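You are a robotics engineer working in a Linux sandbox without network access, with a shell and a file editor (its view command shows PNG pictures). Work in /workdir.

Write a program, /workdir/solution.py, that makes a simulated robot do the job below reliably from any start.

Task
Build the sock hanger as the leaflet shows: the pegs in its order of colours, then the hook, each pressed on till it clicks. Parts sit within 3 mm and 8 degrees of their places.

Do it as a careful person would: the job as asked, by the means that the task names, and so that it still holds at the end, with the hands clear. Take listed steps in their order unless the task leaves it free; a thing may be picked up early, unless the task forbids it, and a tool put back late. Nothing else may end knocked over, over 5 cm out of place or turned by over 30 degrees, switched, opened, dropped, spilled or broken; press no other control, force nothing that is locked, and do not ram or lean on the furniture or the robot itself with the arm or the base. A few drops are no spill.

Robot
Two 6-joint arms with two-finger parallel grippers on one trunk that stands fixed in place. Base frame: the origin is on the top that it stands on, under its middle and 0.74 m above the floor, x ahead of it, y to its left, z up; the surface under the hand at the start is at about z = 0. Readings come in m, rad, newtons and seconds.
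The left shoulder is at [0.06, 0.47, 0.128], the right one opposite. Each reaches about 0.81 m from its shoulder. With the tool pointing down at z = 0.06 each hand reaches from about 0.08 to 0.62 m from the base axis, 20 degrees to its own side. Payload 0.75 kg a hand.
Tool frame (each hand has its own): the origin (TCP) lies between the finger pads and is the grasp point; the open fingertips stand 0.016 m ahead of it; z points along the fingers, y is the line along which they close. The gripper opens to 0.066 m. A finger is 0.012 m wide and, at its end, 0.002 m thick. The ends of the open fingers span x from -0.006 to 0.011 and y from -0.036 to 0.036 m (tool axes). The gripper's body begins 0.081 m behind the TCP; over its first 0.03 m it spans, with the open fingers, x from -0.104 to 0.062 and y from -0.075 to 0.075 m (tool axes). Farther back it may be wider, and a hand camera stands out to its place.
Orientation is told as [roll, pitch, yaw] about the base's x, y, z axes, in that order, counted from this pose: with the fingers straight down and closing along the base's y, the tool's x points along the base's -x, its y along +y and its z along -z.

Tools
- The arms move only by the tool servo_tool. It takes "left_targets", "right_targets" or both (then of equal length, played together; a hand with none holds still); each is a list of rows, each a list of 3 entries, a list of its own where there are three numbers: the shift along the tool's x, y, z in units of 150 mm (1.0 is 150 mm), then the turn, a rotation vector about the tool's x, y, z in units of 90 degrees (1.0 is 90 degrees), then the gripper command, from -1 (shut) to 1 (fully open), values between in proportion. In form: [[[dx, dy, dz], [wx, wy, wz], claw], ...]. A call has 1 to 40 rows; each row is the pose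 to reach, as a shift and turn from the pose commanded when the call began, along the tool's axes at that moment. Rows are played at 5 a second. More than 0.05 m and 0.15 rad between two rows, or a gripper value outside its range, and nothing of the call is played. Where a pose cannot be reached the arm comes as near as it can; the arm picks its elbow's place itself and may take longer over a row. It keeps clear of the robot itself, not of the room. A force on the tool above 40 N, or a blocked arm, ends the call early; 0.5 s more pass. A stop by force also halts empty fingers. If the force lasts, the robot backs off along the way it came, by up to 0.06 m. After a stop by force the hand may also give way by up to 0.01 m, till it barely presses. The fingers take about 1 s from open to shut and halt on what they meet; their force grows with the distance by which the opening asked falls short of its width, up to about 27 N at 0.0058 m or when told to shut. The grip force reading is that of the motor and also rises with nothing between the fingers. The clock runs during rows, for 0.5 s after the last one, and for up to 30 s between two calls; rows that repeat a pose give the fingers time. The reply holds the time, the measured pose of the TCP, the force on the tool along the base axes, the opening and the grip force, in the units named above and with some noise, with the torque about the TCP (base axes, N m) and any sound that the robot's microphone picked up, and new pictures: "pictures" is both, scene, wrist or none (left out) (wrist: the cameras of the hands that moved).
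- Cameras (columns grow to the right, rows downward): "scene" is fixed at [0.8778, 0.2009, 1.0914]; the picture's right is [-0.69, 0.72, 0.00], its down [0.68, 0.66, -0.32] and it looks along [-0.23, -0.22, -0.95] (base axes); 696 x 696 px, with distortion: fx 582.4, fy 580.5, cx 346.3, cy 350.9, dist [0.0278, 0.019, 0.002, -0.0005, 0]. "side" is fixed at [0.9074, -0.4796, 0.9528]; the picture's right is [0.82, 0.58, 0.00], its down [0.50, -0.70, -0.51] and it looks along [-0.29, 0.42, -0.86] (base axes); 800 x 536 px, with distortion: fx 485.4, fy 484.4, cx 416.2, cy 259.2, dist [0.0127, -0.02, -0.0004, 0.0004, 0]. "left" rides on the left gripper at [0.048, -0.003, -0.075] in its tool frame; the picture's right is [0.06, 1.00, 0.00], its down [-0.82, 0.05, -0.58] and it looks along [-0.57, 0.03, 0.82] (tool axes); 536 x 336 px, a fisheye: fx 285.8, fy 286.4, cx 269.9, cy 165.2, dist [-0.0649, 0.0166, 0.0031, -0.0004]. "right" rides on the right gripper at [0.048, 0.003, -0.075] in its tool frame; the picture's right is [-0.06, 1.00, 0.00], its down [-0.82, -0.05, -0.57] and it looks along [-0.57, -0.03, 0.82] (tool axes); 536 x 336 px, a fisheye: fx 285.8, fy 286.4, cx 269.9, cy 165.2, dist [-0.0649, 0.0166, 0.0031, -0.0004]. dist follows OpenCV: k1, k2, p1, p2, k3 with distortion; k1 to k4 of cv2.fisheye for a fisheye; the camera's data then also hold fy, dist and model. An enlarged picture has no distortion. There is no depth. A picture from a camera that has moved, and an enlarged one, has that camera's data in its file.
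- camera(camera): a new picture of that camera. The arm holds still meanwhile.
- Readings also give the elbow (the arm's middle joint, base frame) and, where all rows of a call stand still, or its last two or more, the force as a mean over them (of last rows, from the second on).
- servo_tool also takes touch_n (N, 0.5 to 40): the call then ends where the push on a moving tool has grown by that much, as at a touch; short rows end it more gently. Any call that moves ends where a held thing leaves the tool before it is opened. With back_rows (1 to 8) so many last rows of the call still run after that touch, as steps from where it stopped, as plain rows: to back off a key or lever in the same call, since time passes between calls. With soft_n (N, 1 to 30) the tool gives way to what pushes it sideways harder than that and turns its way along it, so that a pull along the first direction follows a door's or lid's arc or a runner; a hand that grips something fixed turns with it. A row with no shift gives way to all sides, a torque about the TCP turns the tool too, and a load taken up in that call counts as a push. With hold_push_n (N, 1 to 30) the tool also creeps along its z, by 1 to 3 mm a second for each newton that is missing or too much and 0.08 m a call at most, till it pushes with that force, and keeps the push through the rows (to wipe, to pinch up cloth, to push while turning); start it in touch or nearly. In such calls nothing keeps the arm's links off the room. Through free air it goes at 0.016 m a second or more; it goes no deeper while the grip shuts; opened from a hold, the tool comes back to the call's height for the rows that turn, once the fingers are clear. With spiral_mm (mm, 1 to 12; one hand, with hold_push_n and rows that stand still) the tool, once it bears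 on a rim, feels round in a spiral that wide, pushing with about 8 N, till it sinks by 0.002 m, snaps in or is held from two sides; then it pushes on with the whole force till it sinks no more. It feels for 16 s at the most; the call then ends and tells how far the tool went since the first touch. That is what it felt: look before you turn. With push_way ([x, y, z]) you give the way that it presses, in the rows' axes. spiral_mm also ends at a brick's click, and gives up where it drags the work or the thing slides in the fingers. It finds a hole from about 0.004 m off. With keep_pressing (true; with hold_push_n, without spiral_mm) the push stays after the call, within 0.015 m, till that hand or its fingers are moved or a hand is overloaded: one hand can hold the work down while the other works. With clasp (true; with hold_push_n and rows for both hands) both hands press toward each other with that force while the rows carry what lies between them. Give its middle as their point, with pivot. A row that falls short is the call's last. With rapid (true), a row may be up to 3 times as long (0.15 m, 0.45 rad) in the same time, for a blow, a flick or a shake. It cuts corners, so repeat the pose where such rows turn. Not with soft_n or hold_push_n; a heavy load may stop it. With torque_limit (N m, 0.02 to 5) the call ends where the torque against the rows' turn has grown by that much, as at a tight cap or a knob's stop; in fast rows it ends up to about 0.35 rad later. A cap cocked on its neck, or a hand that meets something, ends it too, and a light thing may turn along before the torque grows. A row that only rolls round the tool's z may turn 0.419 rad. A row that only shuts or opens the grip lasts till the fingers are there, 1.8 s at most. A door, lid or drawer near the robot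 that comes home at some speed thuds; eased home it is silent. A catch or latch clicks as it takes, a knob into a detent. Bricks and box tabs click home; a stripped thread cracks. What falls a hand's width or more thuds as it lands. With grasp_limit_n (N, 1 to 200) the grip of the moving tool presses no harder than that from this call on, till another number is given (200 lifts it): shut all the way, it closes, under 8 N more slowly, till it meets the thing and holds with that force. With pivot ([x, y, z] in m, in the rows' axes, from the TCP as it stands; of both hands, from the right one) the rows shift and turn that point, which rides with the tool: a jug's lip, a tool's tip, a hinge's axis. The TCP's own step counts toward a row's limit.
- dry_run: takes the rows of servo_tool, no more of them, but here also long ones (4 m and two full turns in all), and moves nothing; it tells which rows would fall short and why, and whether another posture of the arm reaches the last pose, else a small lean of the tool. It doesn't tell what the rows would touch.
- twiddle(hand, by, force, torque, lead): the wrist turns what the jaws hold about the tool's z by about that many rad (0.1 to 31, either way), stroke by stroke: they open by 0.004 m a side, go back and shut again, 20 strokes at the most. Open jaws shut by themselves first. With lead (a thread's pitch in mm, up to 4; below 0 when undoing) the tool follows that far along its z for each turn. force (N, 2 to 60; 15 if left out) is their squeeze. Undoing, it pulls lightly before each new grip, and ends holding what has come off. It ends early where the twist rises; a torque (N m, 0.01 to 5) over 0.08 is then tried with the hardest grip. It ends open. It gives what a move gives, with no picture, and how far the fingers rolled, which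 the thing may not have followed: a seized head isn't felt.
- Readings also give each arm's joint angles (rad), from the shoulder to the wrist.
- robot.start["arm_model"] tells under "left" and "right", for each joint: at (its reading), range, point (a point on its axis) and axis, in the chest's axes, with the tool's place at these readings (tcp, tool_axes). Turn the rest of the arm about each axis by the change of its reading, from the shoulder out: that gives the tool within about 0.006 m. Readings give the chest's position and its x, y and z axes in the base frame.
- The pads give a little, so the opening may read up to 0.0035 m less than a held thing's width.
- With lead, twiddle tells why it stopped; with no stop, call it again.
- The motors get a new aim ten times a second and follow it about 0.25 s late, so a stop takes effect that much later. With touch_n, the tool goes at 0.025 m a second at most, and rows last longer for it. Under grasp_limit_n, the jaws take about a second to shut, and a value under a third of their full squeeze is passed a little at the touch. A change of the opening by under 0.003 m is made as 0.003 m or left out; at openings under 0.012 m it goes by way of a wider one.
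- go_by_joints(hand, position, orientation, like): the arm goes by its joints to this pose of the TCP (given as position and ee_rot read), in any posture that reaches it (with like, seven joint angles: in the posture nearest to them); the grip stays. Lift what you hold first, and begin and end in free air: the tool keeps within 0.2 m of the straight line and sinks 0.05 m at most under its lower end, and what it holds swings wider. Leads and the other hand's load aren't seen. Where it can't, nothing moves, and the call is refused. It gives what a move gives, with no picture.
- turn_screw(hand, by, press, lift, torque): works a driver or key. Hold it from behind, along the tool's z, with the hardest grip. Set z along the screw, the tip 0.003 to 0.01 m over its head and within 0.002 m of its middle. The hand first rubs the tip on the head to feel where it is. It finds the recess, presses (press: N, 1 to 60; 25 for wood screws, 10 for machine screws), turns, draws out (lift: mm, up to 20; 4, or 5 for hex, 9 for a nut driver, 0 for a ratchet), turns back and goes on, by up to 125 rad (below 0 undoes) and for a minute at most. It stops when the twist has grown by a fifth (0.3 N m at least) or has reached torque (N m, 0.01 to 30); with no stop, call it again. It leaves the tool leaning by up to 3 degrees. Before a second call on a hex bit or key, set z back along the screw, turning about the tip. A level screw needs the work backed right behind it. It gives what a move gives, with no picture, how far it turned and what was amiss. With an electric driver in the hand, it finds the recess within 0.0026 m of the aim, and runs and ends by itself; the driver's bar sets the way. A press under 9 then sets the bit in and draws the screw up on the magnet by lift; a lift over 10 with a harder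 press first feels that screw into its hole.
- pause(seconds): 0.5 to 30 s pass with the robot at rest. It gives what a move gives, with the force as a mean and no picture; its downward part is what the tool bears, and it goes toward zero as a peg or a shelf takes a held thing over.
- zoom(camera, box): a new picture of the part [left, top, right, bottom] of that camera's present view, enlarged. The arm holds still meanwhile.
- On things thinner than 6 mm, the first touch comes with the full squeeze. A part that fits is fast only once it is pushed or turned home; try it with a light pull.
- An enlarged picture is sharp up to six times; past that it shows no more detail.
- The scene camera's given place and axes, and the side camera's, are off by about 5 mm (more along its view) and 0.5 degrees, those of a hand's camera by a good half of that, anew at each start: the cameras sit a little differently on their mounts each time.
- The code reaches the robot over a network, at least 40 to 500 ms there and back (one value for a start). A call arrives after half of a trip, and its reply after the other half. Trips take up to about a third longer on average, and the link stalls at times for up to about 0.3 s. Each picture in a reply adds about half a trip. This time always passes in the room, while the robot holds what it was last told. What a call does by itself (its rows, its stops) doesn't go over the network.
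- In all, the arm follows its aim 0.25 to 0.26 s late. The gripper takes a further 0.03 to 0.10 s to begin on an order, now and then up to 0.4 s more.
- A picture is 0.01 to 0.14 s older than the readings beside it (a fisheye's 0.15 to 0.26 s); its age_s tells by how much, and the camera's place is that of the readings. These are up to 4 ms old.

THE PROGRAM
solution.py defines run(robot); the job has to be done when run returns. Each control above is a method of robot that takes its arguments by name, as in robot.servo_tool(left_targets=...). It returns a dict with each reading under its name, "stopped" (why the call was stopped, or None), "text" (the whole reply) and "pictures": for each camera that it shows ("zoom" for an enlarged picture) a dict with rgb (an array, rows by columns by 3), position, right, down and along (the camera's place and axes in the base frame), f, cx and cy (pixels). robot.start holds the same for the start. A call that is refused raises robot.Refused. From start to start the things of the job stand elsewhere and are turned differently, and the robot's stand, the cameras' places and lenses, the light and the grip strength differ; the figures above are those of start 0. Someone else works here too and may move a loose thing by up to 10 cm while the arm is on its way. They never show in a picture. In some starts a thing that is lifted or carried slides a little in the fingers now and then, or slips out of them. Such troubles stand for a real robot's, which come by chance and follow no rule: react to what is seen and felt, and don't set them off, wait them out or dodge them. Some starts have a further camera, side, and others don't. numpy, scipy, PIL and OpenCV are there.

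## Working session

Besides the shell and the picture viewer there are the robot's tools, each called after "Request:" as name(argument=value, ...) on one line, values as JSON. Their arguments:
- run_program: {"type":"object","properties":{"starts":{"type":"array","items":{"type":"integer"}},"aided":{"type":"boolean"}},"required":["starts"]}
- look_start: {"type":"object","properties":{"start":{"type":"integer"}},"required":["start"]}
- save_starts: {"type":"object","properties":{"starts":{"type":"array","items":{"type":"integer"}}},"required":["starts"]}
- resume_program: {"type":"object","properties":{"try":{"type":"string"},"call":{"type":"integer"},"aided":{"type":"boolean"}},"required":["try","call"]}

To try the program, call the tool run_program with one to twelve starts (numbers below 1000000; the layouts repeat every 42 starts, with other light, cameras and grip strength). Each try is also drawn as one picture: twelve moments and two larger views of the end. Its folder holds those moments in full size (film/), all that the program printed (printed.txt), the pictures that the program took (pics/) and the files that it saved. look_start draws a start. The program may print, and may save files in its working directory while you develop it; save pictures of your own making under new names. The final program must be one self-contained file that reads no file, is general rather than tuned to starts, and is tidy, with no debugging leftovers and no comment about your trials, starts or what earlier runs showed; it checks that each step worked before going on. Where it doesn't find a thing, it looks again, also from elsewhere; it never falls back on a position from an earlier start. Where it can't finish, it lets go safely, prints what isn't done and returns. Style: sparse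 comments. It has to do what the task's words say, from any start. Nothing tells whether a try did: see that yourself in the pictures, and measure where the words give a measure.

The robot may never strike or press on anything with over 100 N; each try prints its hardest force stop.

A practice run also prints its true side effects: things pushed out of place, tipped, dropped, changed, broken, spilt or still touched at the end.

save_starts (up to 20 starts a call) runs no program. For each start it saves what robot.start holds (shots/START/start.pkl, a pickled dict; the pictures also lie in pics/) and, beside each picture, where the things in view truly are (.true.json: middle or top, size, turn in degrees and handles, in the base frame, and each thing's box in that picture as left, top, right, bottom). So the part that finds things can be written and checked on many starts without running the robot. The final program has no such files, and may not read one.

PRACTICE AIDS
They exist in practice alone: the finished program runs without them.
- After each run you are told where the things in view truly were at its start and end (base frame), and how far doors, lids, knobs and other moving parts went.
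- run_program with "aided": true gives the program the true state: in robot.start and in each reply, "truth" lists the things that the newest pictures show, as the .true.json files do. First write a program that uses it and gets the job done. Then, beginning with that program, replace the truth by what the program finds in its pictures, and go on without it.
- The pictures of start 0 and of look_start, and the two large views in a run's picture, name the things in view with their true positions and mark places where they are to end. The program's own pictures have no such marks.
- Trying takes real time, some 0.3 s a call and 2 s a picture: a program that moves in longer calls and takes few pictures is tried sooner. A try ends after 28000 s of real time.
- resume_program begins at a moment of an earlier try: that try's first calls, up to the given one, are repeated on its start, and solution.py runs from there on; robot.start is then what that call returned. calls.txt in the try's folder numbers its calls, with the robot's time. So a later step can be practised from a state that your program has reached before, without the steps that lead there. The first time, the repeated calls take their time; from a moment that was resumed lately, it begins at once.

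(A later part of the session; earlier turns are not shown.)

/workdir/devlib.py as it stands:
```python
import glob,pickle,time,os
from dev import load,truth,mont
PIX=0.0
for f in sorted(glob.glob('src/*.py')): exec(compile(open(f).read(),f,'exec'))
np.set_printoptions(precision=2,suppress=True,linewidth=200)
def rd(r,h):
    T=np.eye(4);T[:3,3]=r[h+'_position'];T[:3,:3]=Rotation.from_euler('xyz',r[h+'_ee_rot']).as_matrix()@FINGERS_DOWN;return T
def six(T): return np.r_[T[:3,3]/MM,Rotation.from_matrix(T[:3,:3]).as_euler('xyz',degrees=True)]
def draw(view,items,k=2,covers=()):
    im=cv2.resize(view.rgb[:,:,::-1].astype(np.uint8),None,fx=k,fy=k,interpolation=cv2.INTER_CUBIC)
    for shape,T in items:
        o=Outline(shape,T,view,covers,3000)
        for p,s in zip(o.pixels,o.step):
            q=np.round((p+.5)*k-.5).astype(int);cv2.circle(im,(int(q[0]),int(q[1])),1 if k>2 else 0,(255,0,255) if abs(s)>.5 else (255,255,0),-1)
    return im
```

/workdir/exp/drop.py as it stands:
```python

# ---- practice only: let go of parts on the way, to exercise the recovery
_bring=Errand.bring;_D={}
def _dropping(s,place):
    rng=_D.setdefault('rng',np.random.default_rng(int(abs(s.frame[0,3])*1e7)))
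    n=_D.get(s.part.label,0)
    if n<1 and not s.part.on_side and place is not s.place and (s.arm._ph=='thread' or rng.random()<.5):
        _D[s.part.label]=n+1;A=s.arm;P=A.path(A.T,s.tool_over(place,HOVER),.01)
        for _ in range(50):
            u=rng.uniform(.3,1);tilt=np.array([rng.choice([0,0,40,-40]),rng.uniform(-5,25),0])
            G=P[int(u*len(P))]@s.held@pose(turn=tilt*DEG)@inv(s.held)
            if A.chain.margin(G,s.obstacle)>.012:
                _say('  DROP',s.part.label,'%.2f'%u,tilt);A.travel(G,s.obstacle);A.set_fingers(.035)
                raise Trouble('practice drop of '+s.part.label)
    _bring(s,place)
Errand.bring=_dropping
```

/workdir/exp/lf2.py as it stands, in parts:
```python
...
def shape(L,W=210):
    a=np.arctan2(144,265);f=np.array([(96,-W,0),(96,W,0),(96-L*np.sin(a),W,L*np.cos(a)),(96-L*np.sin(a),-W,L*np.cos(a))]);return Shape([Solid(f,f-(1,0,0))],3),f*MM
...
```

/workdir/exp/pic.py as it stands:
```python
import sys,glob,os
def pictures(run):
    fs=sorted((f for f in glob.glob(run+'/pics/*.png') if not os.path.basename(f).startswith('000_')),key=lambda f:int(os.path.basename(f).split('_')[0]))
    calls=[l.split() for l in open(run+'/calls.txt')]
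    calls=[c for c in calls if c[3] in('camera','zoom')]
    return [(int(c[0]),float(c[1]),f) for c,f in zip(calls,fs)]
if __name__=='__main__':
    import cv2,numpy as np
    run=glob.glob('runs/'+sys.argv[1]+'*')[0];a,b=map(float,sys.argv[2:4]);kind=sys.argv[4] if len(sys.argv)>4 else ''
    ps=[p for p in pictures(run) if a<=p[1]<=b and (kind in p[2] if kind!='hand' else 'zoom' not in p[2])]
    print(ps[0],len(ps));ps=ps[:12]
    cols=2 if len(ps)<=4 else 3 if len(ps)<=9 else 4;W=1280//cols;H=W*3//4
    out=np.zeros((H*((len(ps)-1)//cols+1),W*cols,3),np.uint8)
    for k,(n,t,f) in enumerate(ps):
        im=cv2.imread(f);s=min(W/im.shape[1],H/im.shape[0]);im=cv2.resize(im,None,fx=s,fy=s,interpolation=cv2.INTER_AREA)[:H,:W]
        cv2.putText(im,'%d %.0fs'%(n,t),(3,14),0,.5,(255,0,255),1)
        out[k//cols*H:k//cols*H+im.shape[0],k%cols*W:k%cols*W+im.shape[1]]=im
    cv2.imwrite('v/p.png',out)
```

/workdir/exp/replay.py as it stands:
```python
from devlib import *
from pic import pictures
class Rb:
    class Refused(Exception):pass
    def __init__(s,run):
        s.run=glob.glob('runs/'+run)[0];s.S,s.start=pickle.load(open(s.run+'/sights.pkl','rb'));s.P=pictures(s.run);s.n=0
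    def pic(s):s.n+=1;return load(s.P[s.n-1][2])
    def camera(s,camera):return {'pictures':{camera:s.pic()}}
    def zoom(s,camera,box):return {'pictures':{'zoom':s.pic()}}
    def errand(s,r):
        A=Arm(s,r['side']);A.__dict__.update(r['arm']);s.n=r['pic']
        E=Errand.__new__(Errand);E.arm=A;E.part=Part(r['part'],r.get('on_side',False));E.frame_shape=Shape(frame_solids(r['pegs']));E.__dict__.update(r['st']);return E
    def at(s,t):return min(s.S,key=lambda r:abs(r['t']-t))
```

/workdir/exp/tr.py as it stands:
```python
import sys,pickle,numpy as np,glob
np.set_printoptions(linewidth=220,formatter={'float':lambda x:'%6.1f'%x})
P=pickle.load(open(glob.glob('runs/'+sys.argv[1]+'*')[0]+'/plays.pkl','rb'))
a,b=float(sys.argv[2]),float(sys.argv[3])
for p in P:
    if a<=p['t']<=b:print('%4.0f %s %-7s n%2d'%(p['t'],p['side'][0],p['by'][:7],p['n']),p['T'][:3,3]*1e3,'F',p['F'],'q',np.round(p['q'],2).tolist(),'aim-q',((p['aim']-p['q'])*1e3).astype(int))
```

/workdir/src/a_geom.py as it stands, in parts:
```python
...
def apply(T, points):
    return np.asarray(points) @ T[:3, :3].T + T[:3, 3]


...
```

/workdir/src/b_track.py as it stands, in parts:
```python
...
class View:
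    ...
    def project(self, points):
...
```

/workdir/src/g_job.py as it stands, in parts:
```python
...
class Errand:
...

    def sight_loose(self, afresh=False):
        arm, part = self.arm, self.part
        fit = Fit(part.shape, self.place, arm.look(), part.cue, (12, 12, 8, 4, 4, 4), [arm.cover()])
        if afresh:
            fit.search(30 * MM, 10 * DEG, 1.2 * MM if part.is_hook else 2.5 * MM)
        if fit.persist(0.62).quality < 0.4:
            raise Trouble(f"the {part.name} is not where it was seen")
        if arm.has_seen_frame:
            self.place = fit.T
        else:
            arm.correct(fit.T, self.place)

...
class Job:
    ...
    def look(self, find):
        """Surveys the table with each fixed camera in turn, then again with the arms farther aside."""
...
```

```bash
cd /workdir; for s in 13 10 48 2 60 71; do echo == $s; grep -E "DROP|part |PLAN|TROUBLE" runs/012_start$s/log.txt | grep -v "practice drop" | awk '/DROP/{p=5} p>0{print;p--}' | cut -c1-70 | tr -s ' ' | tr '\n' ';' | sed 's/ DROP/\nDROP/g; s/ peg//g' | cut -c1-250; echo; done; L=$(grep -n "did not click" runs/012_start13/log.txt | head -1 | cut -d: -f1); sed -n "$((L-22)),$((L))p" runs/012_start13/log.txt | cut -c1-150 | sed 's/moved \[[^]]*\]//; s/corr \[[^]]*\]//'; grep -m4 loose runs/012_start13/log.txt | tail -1
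```

```text
== 13

DROP red 0.58 [ 40.0 7.7 0.0]; part red (482 -141 -76) SIDE 33 32 79 42;PLAN red right lean 10 relay (380 -140 0) m25; part red (379 -147 -4) 82 26 29 29;PLAN red right lean 10 mount m25;

== 10

DROP red 0.53 [ 0.0 17.4 0.0]; part red (468 -167 -37) SIDE 24 28 48 40;PLAN red right lean 10 relay (343 -140 0) m25;TROUBLE in sight_frame the frame is not where it was seen q 62 65 22 2; part red (342 -120 5) SIDE 35 23 37 58;
DROP orange 0.61 [ 0.0 9.0 0.0]; part orange (442 175 61) 26 84 27 41;PLAN orange left lean 0 relay (393 80 80) m25; part orange (392 80 79) 83 28 34 30;PLAN orange right lean 20 mount m25;
DROP yellow 0.90 [ 40.0 16.3 0.0]; part yellow (468 -69 -14) 27 49 32 40;PLAN yellow right lean 10 mount m25; part green (524 -382 -7) 86 30 26 27;PLAN green right lean 25 mount m24;
DROP green 0.32 [ 0.0 2.8 0.0]; part green (503 -254 -5) 84 24 34 34;PLAN green right lean 25 mount m24; part teal (542 407 -11) 73 25 20 24;PLAN slide (490 -10 -1) (490 -30 -1) by 3 right;
DROP teal 0.95 [ 40.0 9.0 0.0]; part teal (479 37 -21) SIDE 27 20 42 43;PLAN teal left lean 30 relay (380 -60 -180) m13;TROUBLE in sight_frame the frame is not where it was seen q 69 70 2 2/; part teal (377 -108 152) 69 25 35 27;

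== 48

DROP red 0.90 [ 0.0 24.3 0.0]; part red (456 -197 52) 77 26 27 24;PLAN red right lean 10 mount m25; part orange (556 327 -0) 84 25 30 35;PLAN orange left lean -10 relay (405 80 80) m20;
DROP orange 0.82 [ 0.0 7.2 0.0]; part orange (451 114 85) SIDE 22 33 35 82;PLAN orange left lean 0 relay (543 -60 20) m25; part orange (538 -60 21) SIDE 31 27 73 48;PLAN orange right lean 20 relay (355 -180 0) m25;

== 2

DROP red 0.33 [ 0.0 22.3 0.0]; part red (414 -284 27) 73 28 59 21;PLAN red right lean 10 mount m25;TROUBLE in take the fingers did not shut on the red q ; part red (416 -285 26) 72 33 71 43;

== 60

DROP red 0.71 [ 0.0 6.7 0.0]; part red (482 -196 6) SIDE 24 30 52 45;PLAN red right lean 10 relay (580 -180 0) m25;TROUBLE in sight_frame the frame is not where it was seen q 72 72 0 0/; part red (569 -176 -11) 82 23 39 30;
DROP orange 0.97 [ 0.0 11.6 0.0]; part orange (355 69 46) 81 29 34 32;PLAN orange left lean -30 relay (405 40 80) m21; part orange (405 37 79) 83 22 39 35;PLAN orange right lean 15 mount m23;
DROP yellow 0.72 [ 40.0 1.0 0.0]; part yellow (517 -139 -10) SIDE 28 29 42 68;PLAN yellow right lean 10 relay (393 -160 80) m25;TROUBLE in sight_frame the frame is not where it was seen q 87 87 12 1; part yellow (397 -163 80) 72 22 31 32;

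== 71

DROP red 0.47 [ 0.0 6.8 0.0]; part red (434 -187 -14) 82 33 42 30;PLAN red right lean 10 mount m25; part orange (524 368 3) 23 82 31 24;PLAN orange left lean -10 relay (368 20 100) m16;
DROP orange 0.91 [ 0.0 13.1 0.0]; part orange (386 20 135) 82 23 42 28;PLAN orange right lean 30 relay (530 -80 0) m24;TROUBLE in sight_frame the frame is not where it was seen q 77 77 0 0/; part orange (534 -78 -1) 84 28 31 27;
DROP yellow 0.48 [ 40.0 3.3 0.0]; part yellow (508 -176 14) SIDE 31 26 23 80;PLAN yellow right lean 10 relay (555 -160 0) m25;TROUBLE in sight_frame the frame is not where it was seen q 80 80 0 0/; part yellow (556 -161 -3) 23 76 35 34;

  take 
   loose [-11.7   1.7  62.9]  78 t103 F[ -3.2  -2.9  -0.4] w66.1 
   loose [ -1.9  -2.8  21.3]  74 t106 F[  0.5  -0.3   0.9] w31.9 
   loose [  0.7   0.3   4.8]  75 t108 F[ -0.3   0.7   1.8] w31.9 
   loose [  0.3   0.1   0.3]  75 t110 F[  1.0   0.5   2.6] w31.9 
  thread 77 77
   frame [ -1.6  -1.9  69.4  -0.4  -0.0  -0.6]  held [  0.0  -0.4  -0.8] 77 77 86 86/376 54/226 60/249 77/216 75/116 t116 F[ -
   frame [ -3.5  -0.6  22.2  -0.7   0.9  -0.3]  held [  0.0  -0.4  -0.8] 76 76 81/226 t120 F[ -0.8   0.3   1.0] w15.6 
   frame [ -0.4  -0.0  21.1   0.1   0.1  -0.2]  held [  0.1  -0.6  -0.9] 75 74 82/234 t122 F[  3.3   3.0   0.2] w15.6 
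   frame [  0.1  -0.6  16.6  -0.5  -0.2   0.0]  held [  0.0  -0.5  -0.9] 74 75 79/201 t124 F[  0.9  -0.1   1.6] w15.6 
   frame [ -0.2   0.2  10.1   0.2   0.3   0.1]  held [ -0.1  -0.2  -0.7] 71 71 79/176 t126 F[  1.0   0.6   1.5] w15.6 
   frame [  0.4  -0.0   2.4   0.1   0.9  -0.1]  held [ -0.2   0.0  -0.4] 68 68 77/145 t128 F[  0.1   0.4   1.2] w15.6 
  press 
   bear 5 dz-1.9 t130 F[  2.4   1.0   9.6] w15.6 
   bear 5 dz0.1 t132 F[ -1.7  -2.3  11.1] w15.6 
   bear 5 dz-0.1 t134 F[ -0.6  -1.3  16.6] w15.6 
   bear 5 dz-0.3 t136 F[  2.9   1.4  23.4] w15.6 
   bear 2.5 dz0.0 t137 F[  0.1  -1.1  24.4] w15.6 
   bear 2.5 dz0.0 t138 F[  1.5   0.5  28.0] w15.6 
   bear 2.5 dz0.0 t140 F[  1.7   1.0  29.9] w15.6 
   bear 2.5 dz0.0 t141 F[  3.4   2.5  33.5] w15.6 
   bear 2.5 dz0.0 t143 F[  0.5   1.0  34.0] w15.6 
TROUBLE in press the red peg did not click q 
   loose [ -0.1   0.1  -0.7] moved [ -0.0   0.0   0.0   0.0   0.0  -0.0] 81 t28 F[  0.5   0.1   2.7] w31.9 
```

```bash
cd /workdir && cat > exp/ud.py <<'E'
from replay import *
import sys
def crop(run,t,W=320,H=480):
    R=Rb(run);r=min((r for r in R.S if r['fn']=='sight_loose'),key=lambda r:abs(r['t']-t));E=R.errand(r);E.arm.has_seen_frame=True
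    E.sight_loose(*r['a'],**r['k']);R.n=r['pic'];v=E.arm.look()[1]
    p=v.project(apply(E.place,E.part.shape.corners));c=(p.min(0)+p.max(0))/2;k=H/np.ptp(p[:,1])/1.12
    im=cv2.warpAffine(v.rgb[...,::-1].astype(np.uint8),np.float32([[k,0,W/2-k*c[0]],[0,k,H/2-k*c[1]]]),(W,H),flags=cv2.INTER_CUBIC)
    cv2.putText(im,'%s %ds'%(run,r['t']),(3,14),0,.5,(255,0,255));return im
if __name__=='__main__':
    ims=[crop(a.split(':')[0],float(a.split(':')[1])) for a in sys.argv[2:]]
    ims+=[ims[0]*0]*(-len(ims)%4)
    cv2.imwrite(sys.argv[1],np.vstack([np.hstack(ims[k:k+4]) for k in range(0,len(ims),4)]))
E
grep -A12 SIDE runs/012_start13/log.txt | grep -o " t[0-9]* " | head -4 | tr '\n' ' '; grep -A9 SIDE runs/012_start48/log.txt | grep loose | grep -o " t[0-9]* " | head -9 | tr '\n' ' '; grep -A9 SIDE runs/012_start71/log.txt | grep loose | grep -o " t[0-9]* " | head -4 | tr '\n' ' ';  ./py exp/ud.py v/ud1.png 012_start13:24 012_start13:106 012_start13:28 012_start13:110
```

```text
 t54   t57   t59   t61   t160   t163   t165   t166   t168   t170   t171   t209   t212   t386   t389   t392   t394  
```

View /workdir/v/ud1.png

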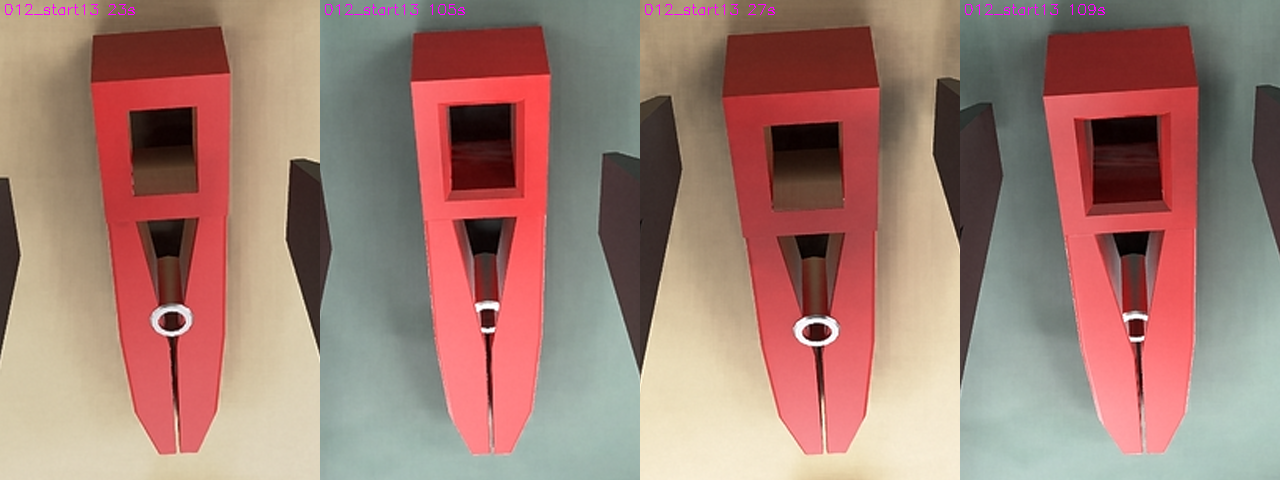

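```bash
cd /workdir; ./py exp/ud.py v/ud2.png 012_start13:58 012_start48:164 012_start71:391 012_start2:56;  grep -A14 DROP runs/012_start2/log.txt | cut -c1-160 | tail -10; echo; grep -A32 DROP runs/012_start48/log.txt | tail -23 | cut -c1-170 | head -12
```

```text
  take 
   loose [-12.7  -0.1  59.8] moved [ -0.0   0.0   0.0   0.0   0.0   0.0] 78 t54 F[ -2.6  -1.6  -0.4] w65.5 
   loose [ -2.3  -2.3  20.6] moved [ -0.0   0.0   0.0   0.0   0.0   0.0] 79 t58 F[  1.3   0.8   2.6] w31.7 
   loose [ -0.0   0.5   4.0] moved [ -0.0   0.0   0.0   0.0   0.0   0.0] 77 t60 F[  0.3   1.0   2.2] w31.7 
   loose [  0.5   0.6   0.0] moved [ -0.0   0.0   0.0   0.0   0.0   0.0] 79 t62 F[ -0.4   1.6   1.3] w31.7 
TROUBLE in take the fingers did not shut on the red peg q 
survey scene pic 37 leaflet (193 44 -5) frame (518 4 -1) 91 90 80
   part red peg (416 -285 26)  72 33 71 43
PLAN red peg right lean 10 mount m25
  take 

   loose [ -0.4  -1.3   2.2] moved [  0.0   0.0   0.0  -0.0  -0.0  -0.0] 81 t168 F[  2.4  -1.3   6.3] w27.5 
   loose [ -0.6  -1.4   2.2] moved [  0.0   0.0   0.0  -0.0  -0.0  -0.0] 82 t170 F[  0.7   0.7   4.3] w27.7 
   loose [ -0.6  -1.5   2.2] moved [  0.0   0.0   0.0  -0.0  -0.0  -0.0] 82 t171 F[  1.9  -1.9   8.5] w27.5 
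  lay 76 76
   frame [ -8.4 -57.1  40.0   1.4   1.9  -0.4] corr [  4.2  -5.0   2.7] held [  0.6  -2.2  -0.2] 72 72 63 64/50 64/48 65/48 64/47 48/20 t182 F[ -5.3   3.0   0.3] w11.9 
  lower 
   end [  2.1  -8.7   5.7   1.0  -0.4  -0.2] t190 F[  0.0  -0.2  -0.5] w11.9 
survey scene pic 99 leaflet (225 7 -11) frame (483 20 -9) 93 93 84
   part orange peg (538 -60 21) SIDE 31 27 73 48
PLAN orange peg right lean 20 relay (355 -180 0) m25
  take 
   loose [-20.8  -0.4  62.1] moved [ -1.6  -0.7  -1.8  -0.2   0.0  -0.2] 76 t209 F[ -4.4  -5.2  -0.3] w65.6 
```

View /workdir/v/ud2.png

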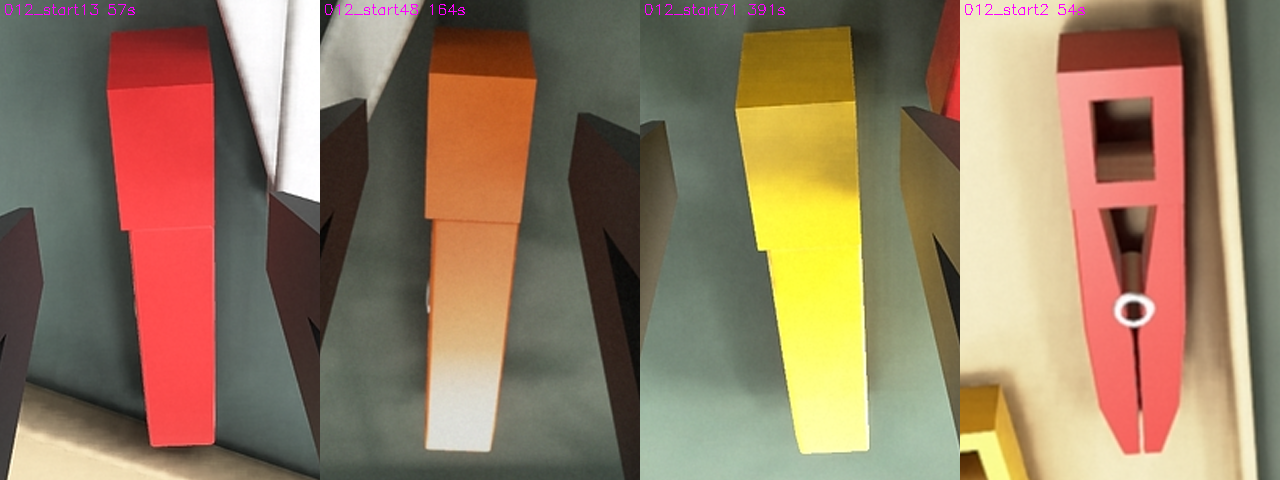

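```bash
cd /workdir && for s in 13 10 48 60 71; do awk -v s=$s '/SIDE/{if(p)print s" -> "$0; p=1;print s,$0;next} p&&/PLAN|end/{print "     ",$0} p&&/ part /{print s" -> "$0;p=0}' runs/012_start$s/log.txt | tr -s ' ' | cut -c1-62 | tr '\n' ';' | sed "s/;$s part/\n$s part/g; s/ peg//g"; echo; done; python3 exp/tr.py 012_start48 181 196 | cut -c1-110
```

```text
13 part red (482 -141 -76) SIDE 33 32 79 42; PLAN red right lean 10 relay (380 -140 0) m25; end [ 1.3 -1.7 -2.7 0.2 -0.2 0.2] t86 F[ 0.2 -0.1 0.1] w12.2 ;13 -> part red (379 -147 -4) 82 26 29 29;
10 part red (468 -167 -37) SIDE 24 28 48 40; PLAN red right lean 10 relay (343 -140 0) m25; end [ -2.1 -9.1 -10.1 -2.1 12.3 -1.0] t85 F[ -1.9 -0.2 0.6] w;10 -> part red (342 -120 5) SIDE 35 23 37 58
10 part red (342 -120 5) SIDE 35 23 37 58; PLAN red right lean 0 relay (330 -160 0) m25; end [ 2.2 -6.5 -5.7 -0.2 0.3 -0.2] t138 F[ -1.6 -0.6 1.2] w11;10 -> part red (328 -159 -10) 83 29 30 28
10 part teal (479 37 -21) SIDE 27 20 42 43; PLAN teal left lean 30 relay (380 -60 -180) m13; end [ -4.0 32.8 23.5 1.4 1.8 -2.9] t667 F[ -6.8 5.4 2.0] w12.;10 -> part teal (377 -108 152) 69 25 35 27;
48 part orange (451 114 85) SIDE 22 33 35 82; PLAN orange left lean 0 relay (543 -60 20) m25; end [ 2.1 -8.7 5.7 1.0 -0.4 -0.2] t190 F[ 0.0 -0.2 -0.5] w11.;48 -> part orange (538 -60 21) SIDE 31 27 73 48
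48 part orange (538 -60 21) SIDE 31 27 73 48; PLAN orange right lean 20 relay (355 -180 0) m25; end [ 0.6 -0.6 -2.2 0.5 0.2 0.2] t236 F[ 0.0 -1.0 1.2] w12.1 ;48 -> part orange (353 -195 0) 73 24 44 23
48 part orange (463 -79 -11) SIDE 50 24 53 38; PLAN orange right lean 10 relay (530 -80 20) m25;48 -> part orange (463 -78 -11) SIDE 48 23 55 32
48 part orange (463 -78 -11) SIDE 48 23 55 32; PLAN orange right lean 10 relay (355 -180 0) m25;48 -> part orange (463 -78 -11) SIDE 49 25 55 32
48 part orange (463 -78 -11) SIDE 49 25 55 32; PLAN orange right lean 10 relay (355 -180 0) m25;48 -> part orange (463 -78 -11) SIDE 47 24 53 33
48 part orange (463 -78 -11) SIDE 47 24 53 33; PLAN orange right lean 10 relay (355 -180 0) m25;48 -> part orange (464 -76 -11) SIDE 53 30 55 32
48 part orange (464 -76 -11) SIDE 53 30 55 32; PLAN orange right lean 10 relay (355 -180 0) m25;48 -> part orange (463 -75 -11) SIDE 50 31 54 34
48 part orange (463 -75 -11) SIDE 50 31 54 34; PLAN orange right lean 10 relay (355 -180 0) m25;48 -> part orange (463 -75 -11) SIDE 48 32 54 31
48 part orange (463 -75 -11) SIDE 48 32 54 31; PLAN orange right lean 10 relay (355 -180 0) m25;48 -> part orange (463 -72 -11) SIDE 51 32 57 34
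48 part orange (463 -72 -11) SIDE 51 32 57 34; PLAN orange right lean 10 relay (355 -180 0) m25;
60 part red (482 -196 6) SIDE 24 30 52 45; PLAN red right lean 10 relay (580 -180 0) m25; end [ 0.7 10.2 5.7 0.0 -0.0 -0.0] t92 F[ -1.2 0.5 0.3] w11.8 ;60 -> part red (569 -176 -11) 82 23 39 30
60 part yellow (517 -139 -10) SIDE 28 29 42 68; PLAN yellow right lean 10 relay (393 -160 80) m25; end [ -1.2 -1.7 -0.5 -0.1 0.1 0.2] t516 F[ -3.4 -1.0 0.5] w12;60 -> part yellow (397 -163 80) 72 22 31 32;
71 part yellow (508 -176 14) SIDE 31 26 23 80; PLAN yellow right lean 10 relay (555 -160 0) m25; end [ 0.7 -2.9 -2.8 -0.0 -0.1 0.3] t416 F[ -1.9 0.0 0.8] w12.;71 -> part yellow (556 -161 -3) 23 76 35 34;
 182 l travel  n23 [ 534.9  -41.1   92.3] F [  -5.3    3.0    0.3] q [0.71, 0.83, 1.0, 0.87, 0.58, 0.49] aim-q
 185 l nudge   n 8 [ 537.1  -37.2   44.2] F [  -2.7    1.2    1.3] q [0.71, 0.88, 1.07, 0.94, 0.5, 0.38] aim-q
 186 l nudge   n 2 [ 539.3  -40.1   35.0] F [  -3.8    3.1    3.5] q [0.71, 0.91, 1.06, 1.01, 0.48, 0.32] aim-
 188 l nudge   n 1 [ 541.0  -41.8   36.0] F [   2.3   -0.8    7.6] q [0.71, 0.91, 1.06, 1.06, 0.47, 0.27] aim-
 190 l ease    n 4 [ 540.8  -41.4   35.5] F [   0.0   -0.2   -0.5] q [0.71, 0.91, 1.07, 1.06, 0.47, 0.27] aim-
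 191 l set_fin n 1 [ 539.6  -41.5   35.5] F [  -2.3    0.5    0.4] q [0.71, 0.91, 1.07, 1.05, 0.48, 0.27] aim-
 192 l travel  n 2 [ 531.0  -27.8   36.9] F [   2.3   -2.0   -2.0] q [0.7, 0.85, 1.16, 1.11, 0.48, 0.2] aim-q 
 194 l travel  n 4 [ 529.2  -26.1   70.6] F [   0.3    0.6   -2.1] q [0.7, 0.8, 1.14, 0.94, 0.53, 0.38] aim-q 
```

```bash
cd /workdir; wc -l src/*.py; ls exp runs
```

```text
  148 src/a_geom.py
  240 src/b_track.py
  124 src/c_shapes.py
  179 src/d_arm.py
  139 src/e_survey.py
   94 src/f_plan.py
  274 src/g_job.py
 1198 total
exp:
an2.py
an2b.py
col.py
cue.py
dims.py
dims2.py
dims3.py
drop.py
e1.py
e2.py
e3.py
e4.py
ed.py
feas.py
feas2.py
fp.pkl
hd.py
hk.py
hk2.py
hk3.py
lean.py
lf.py
lf2.py
pic.py
pl.py
pl2.py
pl3.py
pl4.py
plan.py
replay.py
simn.py
sm.py
surv.py
tail.py
top.py
tr.py
ud.py
ye.py

runs:
004_start0
005_start0
006_start0
007_start10
007_start39
008_start10
009_start11
009_start13
009_start2
009_start34
009_start8
010_start10
011_start46
011_start48
011_start60
011_start61
011_start71
011_start80
012_start10
012_start13
012_start2
012_start48
012_start60
012_start71
```

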